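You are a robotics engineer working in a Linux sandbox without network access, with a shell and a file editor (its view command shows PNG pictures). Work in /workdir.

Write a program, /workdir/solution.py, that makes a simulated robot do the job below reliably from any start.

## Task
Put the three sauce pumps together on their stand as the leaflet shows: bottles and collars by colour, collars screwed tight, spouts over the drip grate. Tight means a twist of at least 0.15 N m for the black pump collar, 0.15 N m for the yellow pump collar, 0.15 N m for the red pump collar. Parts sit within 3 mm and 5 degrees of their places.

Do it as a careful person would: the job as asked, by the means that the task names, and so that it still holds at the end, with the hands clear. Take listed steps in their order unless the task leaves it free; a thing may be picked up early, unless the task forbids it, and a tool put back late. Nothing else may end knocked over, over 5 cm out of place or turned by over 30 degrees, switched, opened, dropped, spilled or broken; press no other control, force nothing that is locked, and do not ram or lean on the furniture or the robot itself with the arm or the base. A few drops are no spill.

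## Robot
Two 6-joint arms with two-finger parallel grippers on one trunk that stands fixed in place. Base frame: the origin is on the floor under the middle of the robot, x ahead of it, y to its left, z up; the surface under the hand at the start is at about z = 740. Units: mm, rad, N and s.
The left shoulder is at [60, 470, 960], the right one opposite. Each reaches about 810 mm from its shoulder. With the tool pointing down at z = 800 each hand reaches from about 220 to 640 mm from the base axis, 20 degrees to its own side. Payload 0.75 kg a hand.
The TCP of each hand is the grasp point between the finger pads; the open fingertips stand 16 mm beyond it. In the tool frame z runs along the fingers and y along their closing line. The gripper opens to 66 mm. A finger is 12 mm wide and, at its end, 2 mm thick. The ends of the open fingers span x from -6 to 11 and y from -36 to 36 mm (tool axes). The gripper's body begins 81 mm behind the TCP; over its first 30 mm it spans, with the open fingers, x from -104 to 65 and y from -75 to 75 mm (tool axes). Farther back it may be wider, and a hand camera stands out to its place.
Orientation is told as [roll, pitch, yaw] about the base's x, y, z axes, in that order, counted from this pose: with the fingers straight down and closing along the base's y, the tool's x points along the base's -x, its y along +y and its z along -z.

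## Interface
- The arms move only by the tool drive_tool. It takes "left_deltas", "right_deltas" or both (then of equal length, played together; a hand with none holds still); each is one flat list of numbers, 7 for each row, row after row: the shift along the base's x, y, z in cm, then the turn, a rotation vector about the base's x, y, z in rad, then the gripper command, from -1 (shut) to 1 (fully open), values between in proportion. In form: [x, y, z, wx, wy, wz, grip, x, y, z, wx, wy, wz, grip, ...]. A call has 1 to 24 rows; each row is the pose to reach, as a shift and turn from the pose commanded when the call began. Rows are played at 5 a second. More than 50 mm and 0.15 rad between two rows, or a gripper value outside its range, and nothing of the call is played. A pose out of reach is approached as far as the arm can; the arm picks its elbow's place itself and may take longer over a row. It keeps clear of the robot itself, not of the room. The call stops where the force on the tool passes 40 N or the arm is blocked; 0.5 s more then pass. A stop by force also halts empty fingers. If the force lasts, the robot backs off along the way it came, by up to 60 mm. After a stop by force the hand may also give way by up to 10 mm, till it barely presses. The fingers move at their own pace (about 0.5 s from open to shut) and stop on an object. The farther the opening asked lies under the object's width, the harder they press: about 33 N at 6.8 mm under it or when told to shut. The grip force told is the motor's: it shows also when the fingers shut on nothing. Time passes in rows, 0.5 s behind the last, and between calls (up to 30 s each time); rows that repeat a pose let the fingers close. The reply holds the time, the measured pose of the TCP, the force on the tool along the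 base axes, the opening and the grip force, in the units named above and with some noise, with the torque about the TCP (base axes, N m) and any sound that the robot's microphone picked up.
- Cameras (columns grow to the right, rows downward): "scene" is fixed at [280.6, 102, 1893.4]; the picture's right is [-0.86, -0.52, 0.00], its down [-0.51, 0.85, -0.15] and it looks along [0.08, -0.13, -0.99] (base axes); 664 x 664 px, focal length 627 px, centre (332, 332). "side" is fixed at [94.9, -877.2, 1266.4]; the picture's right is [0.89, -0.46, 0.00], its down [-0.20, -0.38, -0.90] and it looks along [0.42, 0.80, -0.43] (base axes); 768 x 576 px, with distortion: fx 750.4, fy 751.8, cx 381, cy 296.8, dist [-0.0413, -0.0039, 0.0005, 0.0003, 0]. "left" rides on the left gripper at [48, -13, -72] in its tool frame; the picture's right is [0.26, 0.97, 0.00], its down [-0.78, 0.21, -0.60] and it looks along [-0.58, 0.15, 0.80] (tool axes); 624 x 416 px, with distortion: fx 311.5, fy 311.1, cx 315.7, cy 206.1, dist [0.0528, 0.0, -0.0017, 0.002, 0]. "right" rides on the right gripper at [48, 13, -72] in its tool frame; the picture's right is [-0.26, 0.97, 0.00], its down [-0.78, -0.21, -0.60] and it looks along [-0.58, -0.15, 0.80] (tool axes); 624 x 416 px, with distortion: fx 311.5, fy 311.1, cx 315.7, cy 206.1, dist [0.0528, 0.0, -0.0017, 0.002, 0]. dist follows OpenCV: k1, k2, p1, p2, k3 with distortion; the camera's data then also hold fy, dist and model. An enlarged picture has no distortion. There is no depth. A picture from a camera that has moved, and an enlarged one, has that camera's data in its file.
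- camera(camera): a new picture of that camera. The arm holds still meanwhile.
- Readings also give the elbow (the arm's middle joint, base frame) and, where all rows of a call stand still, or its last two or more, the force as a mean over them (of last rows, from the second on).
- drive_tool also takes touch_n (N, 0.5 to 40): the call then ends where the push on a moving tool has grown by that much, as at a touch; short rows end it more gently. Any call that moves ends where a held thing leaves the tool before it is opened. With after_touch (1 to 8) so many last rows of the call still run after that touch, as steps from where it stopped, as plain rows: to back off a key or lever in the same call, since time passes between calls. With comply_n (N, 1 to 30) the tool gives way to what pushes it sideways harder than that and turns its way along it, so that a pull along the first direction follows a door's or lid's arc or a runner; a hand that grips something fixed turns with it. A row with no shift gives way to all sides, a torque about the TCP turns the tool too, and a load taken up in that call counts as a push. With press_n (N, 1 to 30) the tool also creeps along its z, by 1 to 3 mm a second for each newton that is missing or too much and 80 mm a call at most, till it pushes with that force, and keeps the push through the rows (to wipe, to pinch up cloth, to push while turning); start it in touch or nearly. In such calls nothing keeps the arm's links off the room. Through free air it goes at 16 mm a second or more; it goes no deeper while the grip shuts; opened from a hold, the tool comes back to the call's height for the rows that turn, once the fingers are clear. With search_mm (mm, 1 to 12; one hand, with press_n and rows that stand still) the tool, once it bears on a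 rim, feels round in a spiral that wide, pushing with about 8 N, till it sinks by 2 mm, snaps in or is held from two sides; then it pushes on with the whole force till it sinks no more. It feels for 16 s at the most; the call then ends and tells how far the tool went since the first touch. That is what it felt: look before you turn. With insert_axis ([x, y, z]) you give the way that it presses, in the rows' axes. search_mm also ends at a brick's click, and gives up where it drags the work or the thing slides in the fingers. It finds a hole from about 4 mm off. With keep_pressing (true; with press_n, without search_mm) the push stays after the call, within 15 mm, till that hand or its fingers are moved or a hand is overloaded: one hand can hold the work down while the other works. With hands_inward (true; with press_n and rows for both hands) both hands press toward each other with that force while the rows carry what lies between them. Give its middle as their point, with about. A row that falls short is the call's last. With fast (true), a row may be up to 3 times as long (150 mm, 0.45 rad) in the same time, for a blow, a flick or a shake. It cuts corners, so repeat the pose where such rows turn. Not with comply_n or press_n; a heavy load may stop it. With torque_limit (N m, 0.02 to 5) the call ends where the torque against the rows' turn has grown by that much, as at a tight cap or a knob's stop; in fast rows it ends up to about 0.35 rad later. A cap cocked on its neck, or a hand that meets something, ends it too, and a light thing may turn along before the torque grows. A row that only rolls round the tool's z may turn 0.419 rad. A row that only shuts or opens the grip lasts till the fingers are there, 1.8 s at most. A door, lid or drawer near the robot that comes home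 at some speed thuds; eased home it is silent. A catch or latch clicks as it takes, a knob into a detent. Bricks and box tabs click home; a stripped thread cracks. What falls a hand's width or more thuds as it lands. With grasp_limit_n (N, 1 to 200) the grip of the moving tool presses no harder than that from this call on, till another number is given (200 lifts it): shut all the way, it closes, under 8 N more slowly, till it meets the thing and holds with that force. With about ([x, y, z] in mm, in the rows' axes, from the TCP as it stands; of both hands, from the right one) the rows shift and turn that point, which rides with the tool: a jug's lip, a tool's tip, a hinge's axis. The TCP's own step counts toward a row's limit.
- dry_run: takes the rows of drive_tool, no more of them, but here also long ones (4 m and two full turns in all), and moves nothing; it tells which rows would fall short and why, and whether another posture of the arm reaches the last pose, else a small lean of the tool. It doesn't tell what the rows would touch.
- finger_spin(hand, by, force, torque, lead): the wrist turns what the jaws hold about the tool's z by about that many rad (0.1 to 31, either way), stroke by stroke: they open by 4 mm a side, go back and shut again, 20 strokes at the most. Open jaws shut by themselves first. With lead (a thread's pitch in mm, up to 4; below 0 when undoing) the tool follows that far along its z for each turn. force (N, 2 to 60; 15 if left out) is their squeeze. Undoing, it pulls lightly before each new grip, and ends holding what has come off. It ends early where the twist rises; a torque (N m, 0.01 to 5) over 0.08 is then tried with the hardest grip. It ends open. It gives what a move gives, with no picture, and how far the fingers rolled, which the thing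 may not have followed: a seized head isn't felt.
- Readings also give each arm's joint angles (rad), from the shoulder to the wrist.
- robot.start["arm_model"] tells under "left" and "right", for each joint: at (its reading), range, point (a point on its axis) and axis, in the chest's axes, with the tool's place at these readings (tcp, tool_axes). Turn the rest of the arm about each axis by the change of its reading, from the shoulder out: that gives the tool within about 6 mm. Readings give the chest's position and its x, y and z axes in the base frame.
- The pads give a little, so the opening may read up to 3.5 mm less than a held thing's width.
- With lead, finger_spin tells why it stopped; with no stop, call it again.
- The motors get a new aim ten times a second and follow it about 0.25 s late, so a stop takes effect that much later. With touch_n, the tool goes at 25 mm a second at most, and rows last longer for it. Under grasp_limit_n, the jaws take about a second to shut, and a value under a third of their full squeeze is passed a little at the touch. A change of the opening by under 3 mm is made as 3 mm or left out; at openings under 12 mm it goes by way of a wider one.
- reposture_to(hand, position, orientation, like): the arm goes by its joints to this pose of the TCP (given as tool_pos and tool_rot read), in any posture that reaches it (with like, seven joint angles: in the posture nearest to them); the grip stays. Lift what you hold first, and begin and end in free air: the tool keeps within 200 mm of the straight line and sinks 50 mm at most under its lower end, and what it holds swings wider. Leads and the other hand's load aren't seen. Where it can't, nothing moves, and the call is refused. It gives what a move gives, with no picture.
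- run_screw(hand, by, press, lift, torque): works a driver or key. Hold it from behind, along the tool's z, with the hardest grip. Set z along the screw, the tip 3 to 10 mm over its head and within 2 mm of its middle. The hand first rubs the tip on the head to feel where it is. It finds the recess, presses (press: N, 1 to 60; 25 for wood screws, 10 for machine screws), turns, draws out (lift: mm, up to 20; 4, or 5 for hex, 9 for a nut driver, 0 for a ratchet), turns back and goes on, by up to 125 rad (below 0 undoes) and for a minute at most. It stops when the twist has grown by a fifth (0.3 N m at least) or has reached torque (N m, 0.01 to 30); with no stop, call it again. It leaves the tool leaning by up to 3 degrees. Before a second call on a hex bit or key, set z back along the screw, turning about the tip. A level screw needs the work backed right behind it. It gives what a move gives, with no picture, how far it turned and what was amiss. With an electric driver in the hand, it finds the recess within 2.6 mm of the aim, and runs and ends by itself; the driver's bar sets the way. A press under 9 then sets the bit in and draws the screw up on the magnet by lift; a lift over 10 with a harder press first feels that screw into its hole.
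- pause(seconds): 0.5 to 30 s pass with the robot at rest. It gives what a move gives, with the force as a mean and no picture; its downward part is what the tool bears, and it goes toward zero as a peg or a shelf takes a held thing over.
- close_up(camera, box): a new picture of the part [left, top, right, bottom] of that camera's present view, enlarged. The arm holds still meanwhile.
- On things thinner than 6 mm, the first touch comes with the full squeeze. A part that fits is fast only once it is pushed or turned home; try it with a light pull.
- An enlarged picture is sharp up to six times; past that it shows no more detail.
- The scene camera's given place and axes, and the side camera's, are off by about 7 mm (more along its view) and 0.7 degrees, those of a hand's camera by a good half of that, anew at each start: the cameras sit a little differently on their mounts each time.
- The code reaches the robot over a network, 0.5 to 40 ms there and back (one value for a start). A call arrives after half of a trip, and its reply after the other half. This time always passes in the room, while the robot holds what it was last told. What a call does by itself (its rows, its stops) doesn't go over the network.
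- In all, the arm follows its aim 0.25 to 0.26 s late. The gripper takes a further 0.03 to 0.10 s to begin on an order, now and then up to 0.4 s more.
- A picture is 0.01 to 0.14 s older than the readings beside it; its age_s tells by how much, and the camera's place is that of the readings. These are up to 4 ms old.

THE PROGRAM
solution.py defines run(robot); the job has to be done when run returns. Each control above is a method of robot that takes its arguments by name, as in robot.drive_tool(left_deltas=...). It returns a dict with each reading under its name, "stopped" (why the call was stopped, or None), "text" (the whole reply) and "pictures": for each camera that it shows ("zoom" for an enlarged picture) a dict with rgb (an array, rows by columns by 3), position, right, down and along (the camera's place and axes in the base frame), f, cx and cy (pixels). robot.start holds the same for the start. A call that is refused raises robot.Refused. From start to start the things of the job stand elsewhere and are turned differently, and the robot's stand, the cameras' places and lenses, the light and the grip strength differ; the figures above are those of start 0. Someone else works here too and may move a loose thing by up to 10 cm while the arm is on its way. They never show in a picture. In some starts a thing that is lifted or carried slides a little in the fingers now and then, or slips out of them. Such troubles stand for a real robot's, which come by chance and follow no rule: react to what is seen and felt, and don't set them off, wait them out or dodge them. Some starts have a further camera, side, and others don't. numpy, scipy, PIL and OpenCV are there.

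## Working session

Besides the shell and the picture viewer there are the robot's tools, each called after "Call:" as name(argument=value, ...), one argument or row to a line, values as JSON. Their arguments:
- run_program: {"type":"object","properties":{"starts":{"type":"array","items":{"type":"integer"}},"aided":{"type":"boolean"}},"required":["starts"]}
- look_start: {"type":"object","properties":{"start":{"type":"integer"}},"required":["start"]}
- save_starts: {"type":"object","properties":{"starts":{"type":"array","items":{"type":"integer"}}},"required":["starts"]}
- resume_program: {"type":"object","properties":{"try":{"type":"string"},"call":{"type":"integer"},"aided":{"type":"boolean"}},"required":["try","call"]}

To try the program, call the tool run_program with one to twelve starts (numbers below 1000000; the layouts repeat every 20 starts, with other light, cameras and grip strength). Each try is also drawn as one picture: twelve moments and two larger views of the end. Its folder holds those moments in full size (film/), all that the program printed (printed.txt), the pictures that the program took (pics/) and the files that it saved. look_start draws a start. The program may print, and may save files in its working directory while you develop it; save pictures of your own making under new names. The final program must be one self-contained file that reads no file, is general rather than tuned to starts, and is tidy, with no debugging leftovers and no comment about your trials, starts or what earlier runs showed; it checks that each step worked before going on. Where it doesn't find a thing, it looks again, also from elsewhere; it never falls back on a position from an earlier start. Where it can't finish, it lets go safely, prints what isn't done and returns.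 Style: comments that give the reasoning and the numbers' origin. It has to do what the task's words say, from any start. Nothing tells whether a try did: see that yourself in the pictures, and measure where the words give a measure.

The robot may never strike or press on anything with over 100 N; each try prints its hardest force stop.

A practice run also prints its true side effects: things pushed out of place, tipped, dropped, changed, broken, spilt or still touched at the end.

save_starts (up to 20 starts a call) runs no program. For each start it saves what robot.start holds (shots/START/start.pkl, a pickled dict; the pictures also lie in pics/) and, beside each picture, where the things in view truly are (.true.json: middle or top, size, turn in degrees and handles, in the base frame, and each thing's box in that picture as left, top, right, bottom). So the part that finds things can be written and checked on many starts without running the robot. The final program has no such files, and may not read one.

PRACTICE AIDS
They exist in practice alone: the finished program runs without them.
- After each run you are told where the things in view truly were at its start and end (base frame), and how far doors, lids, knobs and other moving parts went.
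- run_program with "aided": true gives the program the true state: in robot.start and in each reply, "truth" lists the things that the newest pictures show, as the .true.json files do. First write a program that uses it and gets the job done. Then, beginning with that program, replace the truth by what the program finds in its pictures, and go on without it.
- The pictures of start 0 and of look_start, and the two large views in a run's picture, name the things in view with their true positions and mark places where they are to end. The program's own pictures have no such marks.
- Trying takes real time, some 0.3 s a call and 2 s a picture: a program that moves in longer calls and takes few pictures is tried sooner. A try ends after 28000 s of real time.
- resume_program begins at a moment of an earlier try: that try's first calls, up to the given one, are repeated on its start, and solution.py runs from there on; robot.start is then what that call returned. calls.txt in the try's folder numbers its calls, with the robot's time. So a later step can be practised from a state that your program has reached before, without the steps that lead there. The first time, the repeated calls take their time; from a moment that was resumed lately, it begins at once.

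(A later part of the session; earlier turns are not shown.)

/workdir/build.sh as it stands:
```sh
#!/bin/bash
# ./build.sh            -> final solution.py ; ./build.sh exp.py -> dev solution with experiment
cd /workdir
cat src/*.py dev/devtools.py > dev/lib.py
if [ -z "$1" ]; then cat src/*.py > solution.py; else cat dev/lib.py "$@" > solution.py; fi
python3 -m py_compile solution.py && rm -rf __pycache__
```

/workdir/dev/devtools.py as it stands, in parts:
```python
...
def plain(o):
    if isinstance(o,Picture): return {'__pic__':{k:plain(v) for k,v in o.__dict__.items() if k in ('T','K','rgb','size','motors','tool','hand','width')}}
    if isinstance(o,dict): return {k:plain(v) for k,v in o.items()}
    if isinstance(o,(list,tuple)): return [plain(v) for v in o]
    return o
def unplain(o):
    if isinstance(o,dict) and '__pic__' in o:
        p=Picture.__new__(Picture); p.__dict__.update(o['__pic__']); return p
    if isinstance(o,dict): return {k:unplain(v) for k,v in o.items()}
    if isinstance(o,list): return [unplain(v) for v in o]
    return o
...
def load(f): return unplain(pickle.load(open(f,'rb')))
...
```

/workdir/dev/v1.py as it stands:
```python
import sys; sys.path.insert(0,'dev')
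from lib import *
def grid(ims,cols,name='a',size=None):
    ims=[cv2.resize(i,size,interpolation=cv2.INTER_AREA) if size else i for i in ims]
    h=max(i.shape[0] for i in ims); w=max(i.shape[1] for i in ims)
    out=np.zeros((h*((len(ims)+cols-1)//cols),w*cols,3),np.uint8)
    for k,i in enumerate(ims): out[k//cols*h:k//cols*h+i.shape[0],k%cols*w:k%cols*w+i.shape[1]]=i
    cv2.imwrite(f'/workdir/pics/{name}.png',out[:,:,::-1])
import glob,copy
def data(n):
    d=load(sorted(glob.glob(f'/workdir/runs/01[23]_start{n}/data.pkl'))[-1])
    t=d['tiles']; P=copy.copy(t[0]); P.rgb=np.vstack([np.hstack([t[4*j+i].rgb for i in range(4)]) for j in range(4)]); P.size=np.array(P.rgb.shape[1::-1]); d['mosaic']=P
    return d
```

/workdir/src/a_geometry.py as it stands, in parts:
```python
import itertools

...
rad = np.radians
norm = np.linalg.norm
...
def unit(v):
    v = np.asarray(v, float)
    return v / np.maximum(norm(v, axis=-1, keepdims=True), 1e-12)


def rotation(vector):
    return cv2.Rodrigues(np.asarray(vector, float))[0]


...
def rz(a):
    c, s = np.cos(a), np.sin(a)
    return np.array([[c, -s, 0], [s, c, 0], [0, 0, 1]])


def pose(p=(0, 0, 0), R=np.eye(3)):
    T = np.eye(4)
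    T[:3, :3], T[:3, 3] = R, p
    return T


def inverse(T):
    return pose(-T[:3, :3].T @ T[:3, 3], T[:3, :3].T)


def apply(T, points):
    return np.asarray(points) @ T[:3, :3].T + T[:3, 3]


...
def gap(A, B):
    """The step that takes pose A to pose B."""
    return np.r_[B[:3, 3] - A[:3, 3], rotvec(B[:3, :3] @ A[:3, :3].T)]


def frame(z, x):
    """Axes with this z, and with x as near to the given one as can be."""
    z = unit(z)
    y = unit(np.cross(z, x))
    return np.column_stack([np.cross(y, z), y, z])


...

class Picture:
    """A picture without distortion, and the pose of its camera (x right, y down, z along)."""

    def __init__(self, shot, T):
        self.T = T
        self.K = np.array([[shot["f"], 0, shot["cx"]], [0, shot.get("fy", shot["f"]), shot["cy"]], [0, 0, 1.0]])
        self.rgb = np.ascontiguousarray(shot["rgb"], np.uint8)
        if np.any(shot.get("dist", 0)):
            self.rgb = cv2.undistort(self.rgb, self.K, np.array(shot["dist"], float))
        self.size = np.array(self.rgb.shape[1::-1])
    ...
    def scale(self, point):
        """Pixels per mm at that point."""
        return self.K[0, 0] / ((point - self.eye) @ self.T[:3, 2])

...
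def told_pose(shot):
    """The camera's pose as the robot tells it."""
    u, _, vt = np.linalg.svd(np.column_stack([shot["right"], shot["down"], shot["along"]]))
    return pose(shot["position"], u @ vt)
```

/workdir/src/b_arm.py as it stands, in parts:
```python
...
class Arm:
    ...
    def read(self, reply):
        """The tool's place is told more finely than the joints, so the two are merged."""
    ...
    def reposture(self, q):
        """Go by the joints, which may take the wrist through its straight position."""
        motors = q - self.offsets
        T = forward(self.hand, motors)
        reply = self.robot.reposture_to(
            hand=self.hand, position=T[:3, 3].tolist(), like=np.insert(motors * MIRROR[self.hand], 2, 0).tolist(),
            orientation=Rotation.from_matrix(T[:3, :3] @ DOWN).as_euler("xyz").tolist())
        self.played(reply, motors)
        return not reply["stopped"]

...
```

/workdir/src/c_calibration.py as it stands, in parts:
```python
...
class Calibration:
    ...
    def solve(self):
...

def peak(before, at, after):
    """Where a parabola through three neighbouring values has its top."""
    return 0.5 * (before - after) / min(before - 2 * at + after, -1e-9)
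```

View /workdir/pics/a.png

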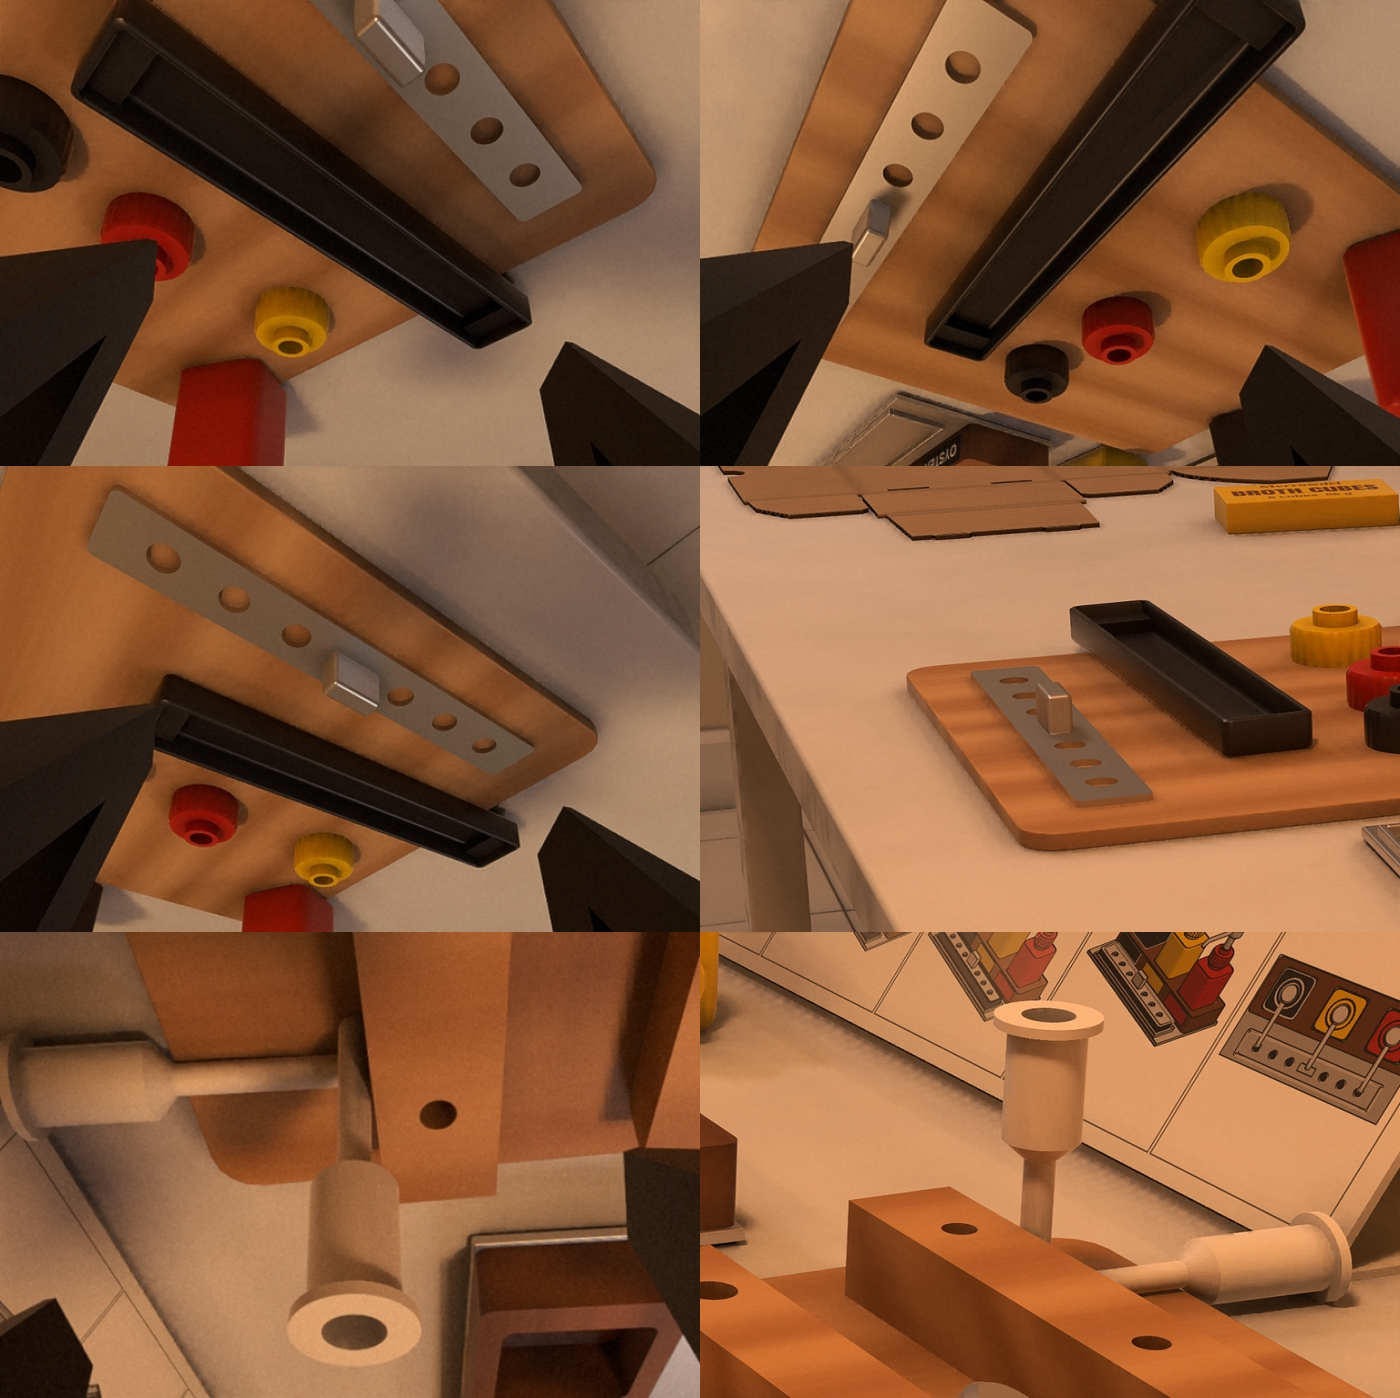

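```bash
cd /workdir; python3 - <<'E'
s=open('src/a_geometry.py').read()
i=s.index('class Picture:')
s=s[:i].rstrip()+'\n'
open('src/a_geometry.py','w').write(s)
E
git init -q 2>/dev/null; printf 'runs\nshots\npics\nstart0\n__pycache__\n' > .gitignore
mv src/b_arm.py src/d_arm.py; mv src/c_calibration.py src/e_calibration.py
cat > src/b_shapes.py <<'E'


# ---------------------------------------------------------------------------
# Shapes: unions of convex solids, with the rims of holes drawn on as marks.
# One description serves for fitting to pictures and for keeping clear.
# ---------------------------------------------------------------------------

def ring(z, radius, half=(0, 0), at=(0, 0)):
    """A circle at the height z; with half sizes, a rectangle with corners of that radius."""
    turn = np.linspace(0, np.pi / 2, 5 if any(half) else 9)
    quarter = np.column_stack([np.cos(turn), np.sin(turn)]) * radius + np.maximum(np.subtract(half, radius), 0)
    flat = np.vstack([quarter, quarter[::-1] * [-1, 1], -quarter, quarter[::-1] * [1, -1]]) + at
    return np.column_stack([flat, np.full(len(flat), float(z))])


def lathe(*profile):
    """The points of a round solid, from pairs of height and radius."""
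    return np.vstack([ring(z, radius) for z, radius in profile])


def slab(low, high, half, corner, at=(0, 0)):
    return np.vstack([ring(z, corner, half, at) for z in (low, high)])


def block(xs, ys, zs):
    return np.array(list(itertools.product(xs, ys, zs)), float)


def rod(a, b, radius):
    along = np.subtract(b, a)
    return apply(pose(a, frame(along, X)), lathe((0, radius), (norm(along), radius)))


class Shape:
    def __init__(self, solids, marks=(), coil=None):
        """coil is the centre line and the radius of a wire, drawn in place of the solids."""
        self.hulls = [ConvexHull(points) for points in solids]
        self.corners = np.vstack([hull.points[hull.vertices] for hull in self.hulls])
        self.middle = (self.corners.min(0) + self.corners.max(0)) / 2
        self.radius = norm(self.corners - self.middle, axis=1).max()
        planes = [np.unique(np.round(hull.equations, 5), axis=0) for hull in self.hulls]
        self.planes, self.firsts = np.vstack(planes), np.cumsum([0] + [len(p) for p in planes[:-1]])
        # An edge is its two ends and the normals of its two faces. Marks get opposite normals,
        # which makes them count from every side.
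        edges = [[a, b, Z, -Z] for loop in marks for a, b in zip(loop, np.roll(loop, -1, 0))]
        self.wire = coil[1] if coil else 0.0
        if coil:
            edges += [[a, b, Z, -Z] for a, b in zip(coil[0], coil[0][1:])]
        for hull in [] if coil else self.hulls:
            normals = hull.equations[:, :3]
            for (i, k), j in np.ndenumerate(hull.neighbors):
                if i < j and normals[i] @ normals[j] < 0.9999:
                    edges.append([*hull.points[np.delete(hull.simplices[i], k)], normals[i], normals[j]])
        self.edges = np.array(edges)
        self.sharp = (self.edges[:, 2] * self.edges[:, 3]).sum(1) < np.cos(rad(50))

    @functools.cached_property
    def skin(self):
        """Points on the surface, about 3 mm apart (farther on large things)."""
        step = max(3.0, self.radius / 25)
        triangles = np.vstack([hull.points[hull.simplices] for hull in self.hulls])
        area = norm(np.cross(triangles[:, 1] - triangles[:, 0], triangles[:, 2] - triangles[:, 0]), axis=1) / 2
        chance = np.random.default_rng(0)
        count = int(6 * area.sum() / step**2)
        points = np.einsum("nk,nkd->nd", chance.dirichlet([1, 1, 1], count),
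                           triangles[chance.choice(len(area), count, p=area / area.sum())])
        rims = self.edges[self.sharp]
        points = np.vstack([self.corners, *np.linspace(rims[:, 0], rims[:, 1], 60), points])
        return points[np.unique(np.floor(points / step), axis=0, return_index=True)[1]]

    def distance(self, points):
        """How far these points lie outside (negative: inside); too small off the corners."""
        heights = points @ self.planes[:, :3].T + self.planes[:, 3]
        return np.maximum.reduceat(heights, self.firsts, axis=-1).min(-1)

    def hides(self, eye, points, grown=-0.3):
        """Whether the solids, grown by so much, stand between the eye and each point."""
        rate = (points - eye) @ self.planes[:, :3].T
        at = (grown - self.planes[:, :3] @ eye - self.planes[:, 3]) / np.where(rate == 0, 1e-9, rate)
        enter = np.maximum.reduceat(np.where(rate < 0, at, 0), self.firsts, axis=1)
        leave = np.minimum.reduceat(np.where(rate < 0, 1, at), self.firsts, axis=1)
        return (enter < np.minimum(leave, 1)).any(1)

    def outline(self, eye, count):
        """Points and directions of the edges that show from there, evenly spread as seen."""
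        a, b, first, second = self.edges.transpose(1, 0, 2)
        sight = unit(eye - a)
        facing = (first * sight).sum(1) > 0, (second * sight).sum(1) > 0
        shows = (facing[0] != facing[1]) | (self.sharp & facing[0])
        ends = np.cumsum(norm(np.cross(b - a, sight), axis=1) * shows)
        at = (np.arange(count) + 0.5) * ends[-1] / count
        which = np.searchsorted(ends, at)
        starts = np.r_[0, ends][which]
        along = (b - a)[which]
        points = a[which] + along * ((at - starts) / (ends[which] - starts))[:, None]
        if self.wire:
            return points + self.wire * unit(np.cross(along, sight[which])) * (-1) ** np.arange(count)[:, None], unit(along)
        seen = ~self.hides(eye, points)
        return points[seen], unit(along[seen])
E
cat > src/c_vision.py <<'E'


# ---------------------------------------------------------------------------
# Pictures, and fitting shapes to their edges
# ---------------------------------------------------------------------------

BINS = 8  # edges are told apart by their direction, in steps of 22.5 degrees


class Picture:
    """A picture without distortion, and the pose of its camera (x right, y down, z along)."""

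    def __init__(self, rgb, focal, centre, T, blockers=()):
        self.rgb, self.focal, self.centre, self.T = rgb, focal, np.asarray(centre, float), T
        self.size = np.array(rgb.shape[1::-1])
        self.blockers = list(blockers)  # shapes and poses of the grippers when it was taken

    @classmethod
    def of(cls, shot, T, blockers=()):
        # The robot counts from the corner of the first pixel, the arrays from its middle.
        return cls(np.ascontiguousarray(shot["rgb"], np.uint8), shot["f"], [shot["cx"] - 0.5, shot["cy"] - 0.5], T, blockers)

    @property
    def eye(self):
        return self.T[:3, 3]

    def pixels(self, points):
        p = (np.asarray(points) - self.eye) @ self.T[:3, :3]
        return p[..., :2] / np.maximum(p[..., 2:], 1e-3) * self.focal + self.centre

    def rays(self, pixels):
        d = (np.asarray(pixels, float) - self.centre) / self.focal
        return np.concatenate([d, np.ones_like(d[..., :1])], -1) @ self.T[:3, :3].T

    def on_plane(self, pixels, point, normal=Z):
        d = self.rays(pixels)
        return self.eye + d * ((point - self.eye) @ normal / (d @ normal))[..., None]

    def scale(self, point):
        """Pixels per mm at that point."""
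        return self.focal / max((point - self.eye) @ self.T[:3, 2], 1.0)

    def inside(self, pixels, border=0):
        return np.all((pixels >= border) & (pixels <= self.size - 1 - border), -1)

    def around(self, point, half):
        """The part that shows half (mm) to all sides of a point."""
        middle, reach = self.pixels(point), half * self.scale(point)
        low = np.clip(middle - reach, 0, self.size - 16).astype(int)
        high = np.clip(middle + reach, low + 16, self.size).astype(int)
        return Picture(self.rgb[low[1]:high[1], low[0]:high[0]], self.focal, self.centre - low, self.T, self.blockers)

    @functools.cached_property
    def soft(self):
        return cv2.GaussianBlur(self.rgb.astype(np.float32), (0, 0), 1.0)

    @functools.cached_property
    def edges(self):
        """Strength (in units of the grain) and direction of the steepest change of colour.
        The logarithm makes edges in shadow count as much as those in the light, and taking
        off the surroundings' mean leaves out soft shadows and the wood's figure."""
        level = np.log(self.soft + 25)
        gx, gy = cv2.Sobel(level, -1, 1, 0, scale=1 / 8), cv2.Sobel(level, -1, 0, 1, scale=1 / 8)
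        xx, yy, xy = (cv2.transform(a * b, np.full((1, 3), 1 / 3)) for a, b in ((gx, gx), (gy, gy), (gx, gy)))
        strength = np.sqrt((xx + yy) / 2 + np.hypot((xx - yy) / 2, xy))
        grain = 1.4 * np.percentile(strength[::3, ::3], 25) + 0.001
        strength = np.maximum(strength - 0.7 * cv2.GaussianBlur(strength, (0, 0), 2.5), 0) / grain
        return strength, np.arctan2(2 * xy, xx - yy) / 2

    @functools.cached_property
    def nearest(self):
        """For each direction, how many quarter pixels it is to the next such edge."""
        strength, turn = self.edges
        parts = [np.int16(np.minimum(strength, 200) * 100 * f(turn)) for f in (np.cos, np.sin)]
        thin = cv2.Canny(*parts, 130, 260, L2gradient=True) > 0
        lower = np.floor(turn * (BINS / np.pi)).astype(np.int8) % BINS
        return np.array([cv2.convertScaleAbs(cv2.distanceTransform(
            np.uint8(~(thin & ((lower == k) | (lower == (k - 1) % BINS)))), cv2.DIST_L2, 3), alpha=4) for k in range(BINS)])

    def outline(self, shape, T, others=(), count=240):
        """The shape's visible edge points (base frame) and the edges' normals in the picture.
        What other things hide is left out, with a margin for their own uncertainty."""
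        points, along = shape.outline(apply(inverse(T), self.eye), count)
        points, along = apply(T, points), along @ T[:3, :3].T
        seen = self.inside(self.pixels(points), 3)
        for other, place in [*self.blockers, *others]:
            back = inverse(place)
            eye, own = apply(back, self.eye), apply(back, points[seen])
            if (norm(np.cross(unit(own - eye), other.middle - eye), axis=1) < other.radius).any():
                seen[seen] = ~other.hides(eye, own + 2 * unit(eye - own), 0.5)
        points, along = points[seen], along[seen]
        return points, unit(self.pixels(points + 0.1 * along) - self.pixels(points))[:, ::-1] * [1, -1]

    def offsets(self, pixels, normals, reach):
        """How far along each normal the most telling edge within reach lies, and how clear it is."""
        steps = np.arange(-np.ceil(reach) - 2, np.ceil(reach) + 3)
        at = (pixels[:, None] + normals[:, None] * steps[:, None]).astype(np.float32)
        sideways = (normals[:, None, ::-1] * [1.5, -1.5]).astype(np.float32)
        colours = sum(cv2.remap(self.soft, at + k * sideways, None, cv2.INTER_LINEAR, borderMode=cv2.BORDER_REPLICATE)
                      for k in (-1, 0, 1))
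        change = norm(colours[:, 2:] - colours[:, :-2], axis=-1)
        strength, turn = (cv2.remap(layer, at[:, 2:-2], None, cv2.INTER_NEAREST) for layer in self.edges)
        agree = np.abs(np.cos(turn) * normals[:, :1] + np.sin(turn) * normals[:, 1:]) > 0.88
        tops = (change[:, 1:-1] >= change[:, 2:]) & (change[:, 1:-1] > change[:, :-2]) & agree & (strength > 0.7)
        clear = tops * strength / (strength + 1.5)
        exact = steps[2:-2] + peak(change[:, :-2], change[:, 1:-1], change[:, 2:])
        best = np.arange(len(pixels)), (clear * np.exp(-2 * np.minimum((exact / reach) ** 2, 20))).argmax(1)
        return np.where(clear[best] > 0, exact[best], 0), clear[best]


def peak(before, at, after):
    """Where a parabola through three neighbouring values has its top."""
    return 0.5 * (before - after) / np.minimum(before - 2 * at + after, -1e-9)


def told_pose(shot):
    """The camera's pose as the robot tells it."""
    u, _, vt = np.linalg.svd(np.column_stack([shot["right"], shot["down"], shot["along"]]))
    return pose(shot["position"], u @ vt)


def freedom(shift, turn, axes=np.eye(3)):
    """The spread of a pose: so many mm along, and so many rad about, each of these axes."""
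    spread = np.zeros((6, 6))
    spread[:3, :3], spread[3:, 3:] = axes * shift, axes * turn
    return spread


def stepped(shape, T, step):
    """T shifted, and turned about the shape's middle."""
    middle, R = apply(T, shape.middle), rotation(step[3:])
    return pose(middle + step[:3] + R @ (T[:3, 3] - middle), R @ T[:3, :3])


def direction_bins(normals):
    return np.round(np.arctan2(normals[:, 1], normals[:, 0]) * (BINS / np.pi)).astype(int) % BINS


def search(shape, T, pictures, spread, others=()):
    """A swarm of poses about T closes in on the one whose outline lies best on the edges,
    while the distance at which an edge still counts shrinks."""
    chance = np.random.default_rng(1)
    middle = apply(T, shape.middle)
    width = max(norm(spread[:3], axis=1).max(), 0.6 * shape.radius * norm(spread[3:], axis=1).max())
    swarm, lead = chance.normal(size=(700, 6)), np.zeros(6)
    swarm[0] = 0
    for generation, slack in enumerate(np.geomspace(max(width / 3, 0.8), 0.5, 9)):
        if generation % 3 == 0:
            best = stepped(shape, T, spread @ lead)
            views = [(picture, *picture.outline(shape, best, others, 110)) for picture in pictures]
            unturn = T @ inverse(best)
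        steps = swarm @ spread.T
        turns = Rotation.from_rotvec(steps[:, 3:]).as_matrix()
        total, counted = 0, 1e-9
        for picture, points, normals in views:
            moved = (apply(unturn, points) - middle) @ turns.transpose(0, 2, 1) + (middle + steps[:, None, :3])
            at = np.clip(picture.pixels(moved) + 0.5, 0, picture.size - 1).astype(int)
            worth = np.exp(-0.5 * (np.arange(256) / 4 / min(np.hypot(slack * picture.scale(middle), 0.8), 25)) ** 2)
            total = total + worth[picture.nearest[direction_bins(normals), at[..., 1], at[..., 0]]].sum(1)
            counted += len(points)
        leaders = swarm[np.argsort(0.004 * (swarm**2).sum(1) - total / counted)[:30]]
        lead = leaders[0]
        a, b, c = leaders[np.int_(30 * chance.random((3, 260)) ** 1.5)]
        swarm = np.vstack([leaders, a + 0.6 * (b - c) * chance.random((260, 1))
                           + chance.normal(size=(260, 6)) * chance.random((260, 1)) * 2 * slack / width])
    return stepped(shape, T, spread @ lead)


def polish(shape, T, pictures, spread, others=(), reaches=(1.5, 1.0, 0.7, 0.5, 0.4)):
    """Least squares on the edges' exact places. Gives the pose, and the share of the outline
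    in each picture that has an edge on it."""
    origin, x = T, np.zeros(6)
    for reach in reaches:
        middle = apply(T, shape.middle)
        normal, right, shares = np.eye(6), -x, []
        for picture in pictures:
            points, normals = picture.outline(shape, T, others, 400)
            if len(points) < 12:
                shares.append(0.0)
                continue
            scale = picture.scale(middle)
            pixels, window = picture.pixels(points), np.hypot(reach * scale, 1.5)
            offsets, clear = picture.offsets(pixels, normals, window)
            slope = np.column_stack([((picture.pixels(points + 0.01 * d) - pixels) * normals).sum(1) for d in np.eye(3)]) * 100
            J = np.hstack([slope, np.cross(points - middle, slope)]) @ spread
            close = 1 / (1 + (2 * offsets / window) ** 2) ** 2
            # Neighbouring points err together: a picture counts as 30 independent ones,
            # each good to a third of a pixel and a tenth of a millimetre.
            weight = clear * close * (30 / 400) / (0.33**2 + (0.1 * scale) ** 2)
            normal, right = normal + J.T @ (J * weight[:, None]), right + J.T @ (weight * offsets)
            shares.append(np.mean((clear > 0) * (np.abs(offsets) < 0.75 * window)))
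        x = x + np.linalg.solve(normal, right)
        T = stepped(shape, origin, spread @ x)
    return T, shares


def fit(shape, T, pictures, spread, others=()):
    reach = shape.radius + 2.5 * norm(spread[:3], axis=1).max() + 8
    pictures = [picture.around(apply(T, shape.middle), reach) for picture in pictures]
    return polish(shape, search(shape, T, pictures, spread, others), pictures, spread, others)
E
sed -i 's/^import itertools/import functools\nimport itertools/' src/a_geometry.py
python3 - <<'E'
s=open('/workdir/src/e_calibration.py').read()
i=s.index('\n\ndef peak(')
open('/workdir/src/e_calibration.py','w').write(s[:i])
s=open('/workdir/dev/devtools.py').read()
s=s.replace("""{k:plain(v) for k,v in o.__dict__.items() if k in ('T','K','rgb','size','motors','tool','hand','width')}""","""{k:plain(v) for k,v in o.__dict__.items() if k in ('T','focal','centre','rgb','size','motors','tool','hand','width','hands')}""")
s=s.replace("""p=Picture.__new__(Picture); p.__dict__.update(o['__pic__']); return p""","""p=Picture.__new__(Picture); p.__dict__.update(o['__pic__']); p.blockers=[]
        if hasattr(p,'K'): p.focal=p.K[0,0]; p.centre=p.K[:2,2]-.5+(.5*p.focal/311.5 if hasattr(p,'hand') else 0)
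        if hasattr(p,'hand') and 'gripper' in globals(): p.blockers=[(gripper(round(p.width)),p.tool)]
        return p""")
open('/workdir/dev/devtools.py','w').write(s)
E
cat >> dev/v1.py <<'E'
def draw(P,items,zoom=1,count=1500,colour=(0,255,0),gain=1.0):
    im=cv2.resize(np.uint8(255*np.clip(P.rgb/255*gain,0,1)**.8),None,fx=zoom,fy=zoom,interpolation=cv2.INTER_CUBIC)
    for k,(s,T) in enumerate(items):
        pts,_=P.outline(s,T,[o for j,o in enumerate(items) if j!=k],count)
        for u in (P.pixels(pts)+.5)*zoom-.5:
            im[int(np.clip(round(u[1]),0,im.shape[0]-1)),int(np.clip(round(u[0]),0,im.shape[1]-1))]=colour
    return im
E
cat > dev/dims.py <<'E'
from v1 import *
from scipy.spatial import cKDTree
def bottle(h=27.5,r=6,top=84,sh=3,shw=22,ch=2.5,nr=14,bore=10.5,H=102):
    return Shape([np.vstack([ring(0,r-ch*.6,(h-ch,h-ch)),slab(ch,top,(h,h),r),ring(top+sh,r,(shw,shw))]),lathe((top,nr),(H,nr))],[ring(H,bore)])
def barrel(L=93,tr=4,c0=52,c1=57,br=10,f0=90.5,fr=13.5,bore=6.5):
    return Shape([lathe((0,tr),(c0,tr)),lathe((c0,tr),(c1,br),(f0,br)),lathe((f0,fr),(L,fr))],[ring(L,bore)])
def collar(R=19,h=17,nr=10,H=24,bore=6.5):
    return Shape([lathe((0,R),(h,R)),lathe((h,nr),(H,nr))],[ring(H,bore)])
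def head(sr=6,c0=45,H=60,cr=13,ch=1.2,sc=1,sz=52,pr=3.5,by=62,ty=70,tz=44):
    return Shape([lathe((0,sr-sc),(sc,sr),(c0,sr)),lathe((c0,cr-ch),(c0+ch,cr),(H-ch,cr),(H,cr-ch)),rod((0,-10,sz),(0,-by,sz),pr),rod((0,-by,sz),(0,-ty,tz),pr)])
def spring(R=5.4,w=.6,turns=7,H=22,hand=1):
    t=np.linspace(0,1,int(24*7))
    return Shape([lathe((0,6),(22,6))],coil=(np.column_stack([R*np.cos(t*turns*2*np.pi),hand*R*np.sin(t*turns*2*np.pi),w+t*(H-2*w)]),w))
def gutter(a=111,b=18,r=3,H=17,wall=2,ch=1):
    return Shape([np.vstack([ring(0,r-ch*.6,(a-ch,b-ch)),slab(ch,H,(a,b),r)])],[ring(H,1.5,(a-wall,b-wall))])
def grate(a=107,b=14,r=2,t=2,ta=12,tb=4,H=21,hr=5.5,x1=28,x2=56,x3=84):
    return Shape([slab(0,t,(a,b),r),slab(t,H,(ta,tb),1.2)],[ring(t,hr,at=(s*x,0)) for s in(1,-1) for x in (x1,x2,x3)])
def stand(a=130,b=67,t=3,ba=127,bb=38,by=26,br=5,H=34,p=85,ph=28,pr=5,fy=-41,fa=113,fb=19.5,fw=2.5,fh=8):
    return Shape([block((-a,a),(-b,b),(0,t)),slab(t,H,(ba,bb),br,(0,by)),*[block((-fa-fw,fa+fw),(fy+s*fb,fy+s*(fb+fw)),(t,fh)) for s in(1,-1)],*[block((s*fa,s*(fa+fw)),(fy-fb,fy+fb),(t,fh)) for s in (1,-1)]],[ring(H,pr,(ph,ph),(x,by)) for x in(-p,0,p)])
def defaults(f): return dict(zip(f.__code__.co_varnames,f.__defaults__))
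def refine(f,cases,free,spread=None,rounds=4,**fixed):
    """cases: list of [T,pictures,spread]; adjusts the dims named in free"""
    par={**defaults(f),**fixed}
    for it in range(rounds):
        s=f(**par); var=[f(**{**par,k:par[k]+.1}) for k in free]
        A=np.eye(len(free))*1.; b=np.zeros(len(free))
        for c in cases:
            T,pics,spread=c; T,sh=polish(s,T,pics,spread,reaches=(1,.7,.5)); c[0]=T; mid=apply(T,s.middle)
            rows=[];rhs=[]
            for P in pics:
                pts,n=P.outline(s,T,(),900); u=P.pixels(pts); sc=P.scale(mid); win=np.hypot((1.5 if it<rounds-2 else .6)*sc,1.5)
                if len(pts)<10: continue
                o,cl=P.offsets(u,n,win); w=np.sqrt(cl/(1+(2*o/win)**2)**2*(60/900)/(.1+(.1*sc)**2))
                slope=np.column_stack([((P.pixels(pts+.01*d)-u)*n).sum(1) for d in np.eye(3)])*100
                J=np.hstack([slope,np.cross(pts-mid,slope)])@spread; cols=[]
                for v in var:
                    p2,n2=P.outline(v,T,(),6000); _,j=cKDTree(p2).query(pts); d=((P.pixels(p2[j])-u)*n2[j]).sum(1)*(n2[j]*n).sum(1)/.1
                    cols.append(np.where((np.abs(d)<1.6*sc)&(np.abs((n2[j]*n).sum(1))>.99),d,0))
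                rows.append(np.hstack([J,np.transpose(cols)])*w[:,None]); rhs.append(o*w)
            M=np.vstack(rows); r=np.concatenate(rhs); N=M.T@M; N[:6,:6]+=np.eye(6); g=M.T@r
            K=np.linalg.solve(N[:6,:6],N[:6,6:]); A+=N[6:,6:]-N[6:,:6]@K; b+=g[6:]-K.T@g[:6]
        d=np.linalg.solve(A,b)
        for k,x in zip(free,d): par[k]+=float(np.clip(x,-1.5,1.5))
    print(f.__name__,' '.join(f'{k}={par[k]:.2f}({e:.2f})' for k,e in zip(free,np.sqrt(np.diag(np.linalg.inv(A))))))
    return par
E
./build.sh; cat > dev/an12.py <<'E'
from dims import *
d=load('runs/010_start13/data.pkl'); out=d['out']
t=time.time()
ims=[]
for key,s,T,sp in [('rbot',bottle(),pose((615,504,748),rz(rad(-27))),freedom(2,.03)),('barrel',barrel(),pose((625,-129,748)),freedom(2,.03)),('kcol',collar(),pose((519,328,748)),freedom(2,.03)),
   ('spring',spring(),pose((453,-170,748)),freedom(2,[.03,.03,2])),('gutter',gutter(),pose((456,441,748),rz(rad(93))),freedom(2,.01)),('grate',grate(),pose((393,390,748),rz(rad(-90))),freedom(2,.01)),('stand',stand(),pose((531,98,740),rz(rad(-92))),freedom(2,.01))]:
    pics=[out[key][0]]+out[key][2:]
    t=time.time(); T2,sh=fit(s,T,pics,sp); print(key,gap(T,T2),np.array(sh),round(time.time()-t,2))
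    if key!='stand': ims.append(draw(pics[2],[(s,T2)]))
grid(ims,2,'a')
E
python3 dev/an12.py
```

```text
rbot [ 0.68  2.18 -0.73 -0.01  0.01  0.  ] [0.43 0.29 0.61 0.38] 0.19
barrel [ 2.28  1.65 -0.92  0.02 -0.01  0.03] [0.58 0.48 0.61 0.35] 0.15
kcol [ 0.98  1.18  0.95  0.02  0.04 -0.01] [0.17 0.6  0.6  0.66] 0.16
spring [ 1.82  0.8  -0.62  0.01 -0.   -0.09] [0.38 0.68 0.52 0.54] 0.15
gutter [ 1.55  1.61 -0.19  0.    0.01  0.01] [0.43 0.85 0.9  0.73] 0.18
grate [ 1.27  0.96  1.88  0.   -0.03 -0.  ] [0.07 0.77 0.64 0.78] 0.19
stand [ 1.08  2.36  2.74  0.    0.01 -0.  ] [0.61 0.37 0.42 0.59] 0.18
```

View /workdir/pics/a.png

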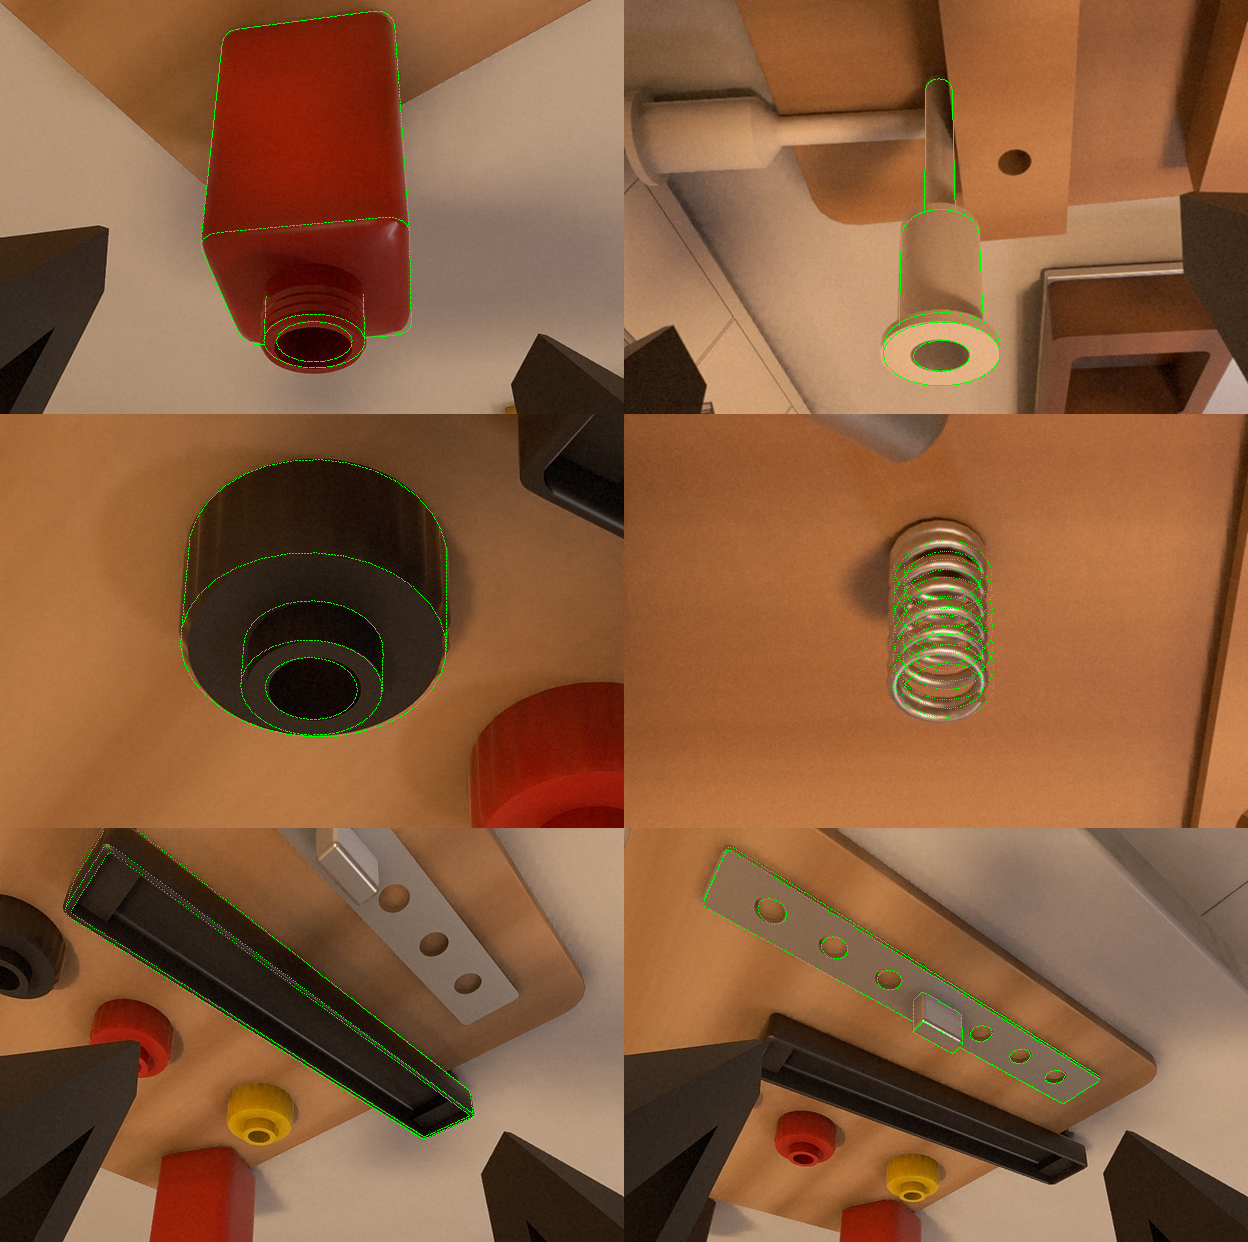

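```bash
cd /workdir; cat > dev/an13.py <<'E'
from dims import *
D=[data(n) for n in range(10)]
for d in D: del d['tiles']
d13=load('runs/010_start13/data.pkl')['out']
sp=freedom(2,.004); sp[5,5]=.02
def cases(name,f,h,z=748,**kw):
    out=[]
    for d in D:
        for t,P,_ in d['out']:
            if name in t['name'] and t['tilt']==0 and abs(t['foot_top_z'][0]-z)<.6:
                T=pose(np.array(t['centre'])-Z*h,rz(rad(t['yaw']))); T,sh=fit(f(**kw),T,[P],sp); out.append([T,[P],sp])
    return out
def extra(key,f,T): return [[fit(f(),T,[P],sp)[0],[P],sp] for P in d13[key][2:]]
ims=[]
c=cases('bottle',bottle,51)+extra('rbot',bottle,pose((615,504,748),rz(rad(-27)))); p=refine(bottle,c,['r','top','ch','nr','bore','sh','shw'],rounds=5); ims.append(draw(c[-2][1][0],[(bottle(**p),c[-2][0])]))
c=cases('collar',collar,12)+extra('kcol',collar,pose((519,328,748))); p=refine(collar,c,['R','h','nr','bore']); ims.append(draw(c[-2][1][0],[(collar(**p),c[-2][0])]))
c=extra('barrel',barrel,pose((625,-129,748))); p=refine(barrel,c,['tr','c0','c1','br','f0','bore']); ims.append(draw(c[-2][1][0],[(barrel(**p),c[-2][0])]))
c=cases('gutter',gutter,8.5); p=refine(gutter,c,['r','wall','ch','b']); ims.append(draw(c[-2][1][0],[(gutter(**p),c[-2][0])]))
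c=cases('grate',grate,10.5); p=refine(grate,c,['r','t','ta','tb','hr','x1','x2','x3','b']); ims.append(draw(c[-2][1][0],[(grate(**p),c[-2][0])]))
c=cases('stand',stand,17,740)
s2=freedom([3,3,.01],[.0001,.0001,.02])
for d in D:
    t=[t for t in d['truth'] if 'stand' in t['name']][0]; P=d['mosaic'].around(np.array(t['centre']),170)
    T,sh=fit(stand(),pose(np.array(t['centre'])-Z*17,rz(rad(t['yaw']))),[P],s2); c.append([T,[P],sp])
p=refine(stand,c,'t ba bb by br p ph pr fy fa fb fw fh'.split(),rounds=6); ims.append(draw(c[-4][1][0],[(stand(**p),c[-4][0])])[150:564])
grid(ims,2,'a')
E
python3 dev/an13.py
```

```text
bottle r=7.57(0.06) top=83.49(0.05) ch=3.00(0.16) nr=14.07(0.02) bore=10.80(0.02) sh=3.02(1.00) shw=22.02(1.00)
collar R=18.35(0.04) h=17.03(0.03) nr=9.68(0.02) bore=6.53(0.02)
barrel tr=4.04(0.05) c0=52.00(1.00) c1=55.89(0.15) br=9.88(0.04) f0=89.96(0.07) bore=6.65(0.04)
gutter r=3.30(0.36) wall=2.02(0.03) ch=1.81(0.10) b=18.00(0.02)
grate r=3.31(0.27) t=2.73(0.09) ta=12.01(0.09) tb=3.96(0.07) hr=5.87(0.02) x1=27.97(0.05) x2=55.91(0.06) x3=83.87(0.07) b=14.14(0.02)
stand t=2.73(0.14) ba=127.85(0.06) bb=37.47(0.04) by=26.67(0.05) br=6.27(0.28) p=84.90(0.04) ph=27.91(0.02) pr=4.81(0.20) fy=-41.27(0.04) fa=112.86(0.06) fb=19.55(0.03) fw=2.18(0.04) fh=7.74(0.13)
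```

View /workdir/pics/a.png

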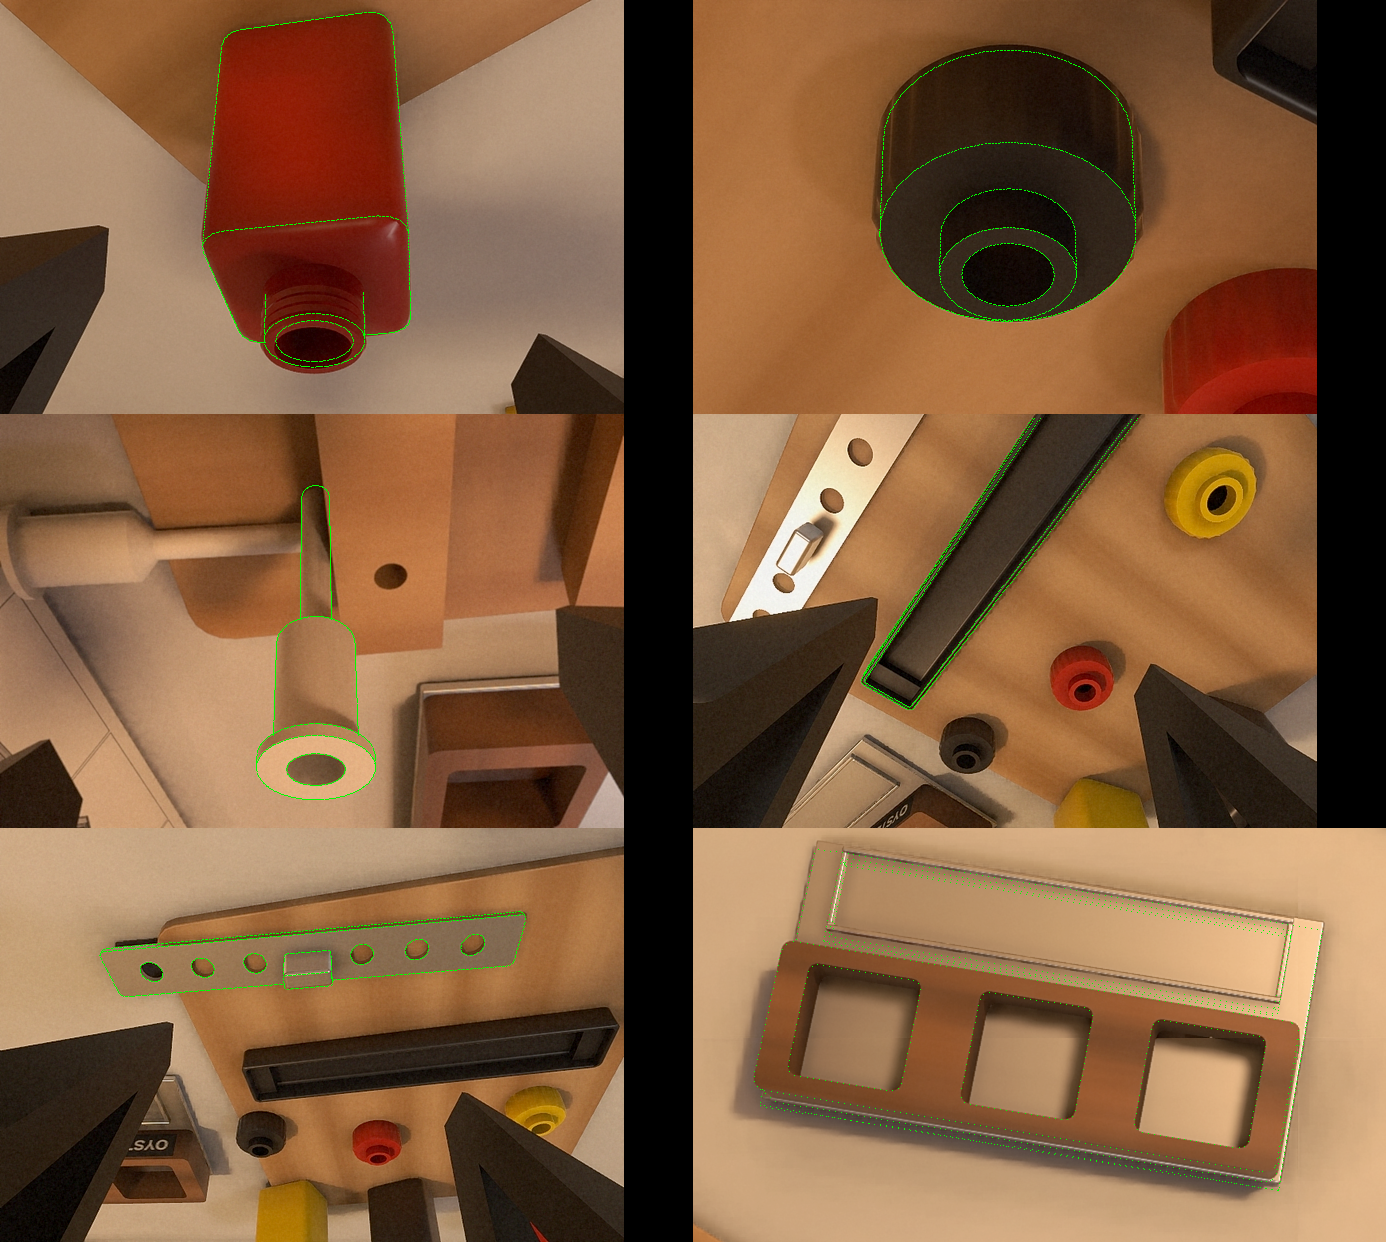

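```bash
cd /workdir; python3 - <<'E'
s=open('dev/dims.py').read()
s=s.replace("def stand(a=130,b=67,t=3,ba=127,bb=38,by=26,br=5,H=34,p=85,ph=28,pr=5,fy=-41,fa=113,fb=19.5,fw=2.5,fh=8)","def stand(a=130,b=67,t=3,ba=128,bb=37.5,by=28,br=6,H=34,p=85,ph=28,pr=5,fy=-44,fa=112.5,fb=19,fw=2.2,fh=8)")
s=s.replace("def bottle(h=27.5,r=6,top=84,sh=3,shw=22,ch=2.5,nr=14,bore=10.5,H=102)","def bottle(h=27.5,r=6,top=82,sh=3,shw=22,ch=3,nr=14.5,bore=10.5,H=102)")
s=s.replace("def defaults","""def rack(a=152,b=132,r=14,x1=115,x2=50,x3=-110,w1=15,w2=15,w3=12,L=105,h1=34,h2=26,h3=12,p=80,r1=4.3,r2=6.4,r3=6.5):
    rails=((x1,w1,h1,r1),(x2,w2,h2,r2),(x3,w3,h3,r3))
    return Shape([slab(0,8,(a,b),r),*[block((x-w,x+w),(-L,L),(8,h)) for x,w,h,_ in rails]],[ring(h,q,at=(x,y)) for x,w,h,q in rails for y in(-p,0,p)])
def defaults""")
open('dev/dims.py','w').write(s)
E
cat > dev/an14.py <<'E'
from dims import *
d=data(6); P=d['mosaic']
def rect(P,T,xs,ys,k,z):
    u,v=np.meshgrid(np.arange(xs[0],xs[1],1/k),np.arange(ys[1],ys[0],-1/k))
    m=P.pixels(apply(T,np.stack([u,v,0*u+z],-1))).astype(np.float32)
    im=cv2.remap(P.rgb,m,None,cv2.INTER_CUBIC)
    for x in range(int(np.ceil(xs[0]/10)*10),int(xs[1]),10):
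        c=int((x-xs[0])*k); im[:8 if x%50 else 18,c]=(0,255,255)
        if x%50==0: cv2.putText(im,str(x),(c+2,30),0,.45,(0,255,255))
    for y in range(int(np.ceil(ys[0]/10)*10),int(ys[1]),10):
        c=int((ys[1]-y)*k)-1; im[c,:8 if y%50 else 18]=(0,255,255)
        if y%50==0: cv2.putText(im,str(y),(20,c+4),0,.45,(0,255,255))
    return im
if __name__=='__main__':
  a=rect(P,pose((470,-300,740),rz(rad(-2))),(-180,180),(-150,150),2.4,8)
  o=load('runs/010_start13/data.pkl')['out']
  b=rect(o['ybot'][2],pose((659,192,767),rz(rad(-5+180))),(-45,45),(-65,65),5.5,0)
  grid([a,b],2,'a')
E
python3 dev/an14.py
```

```text
(no output)
```

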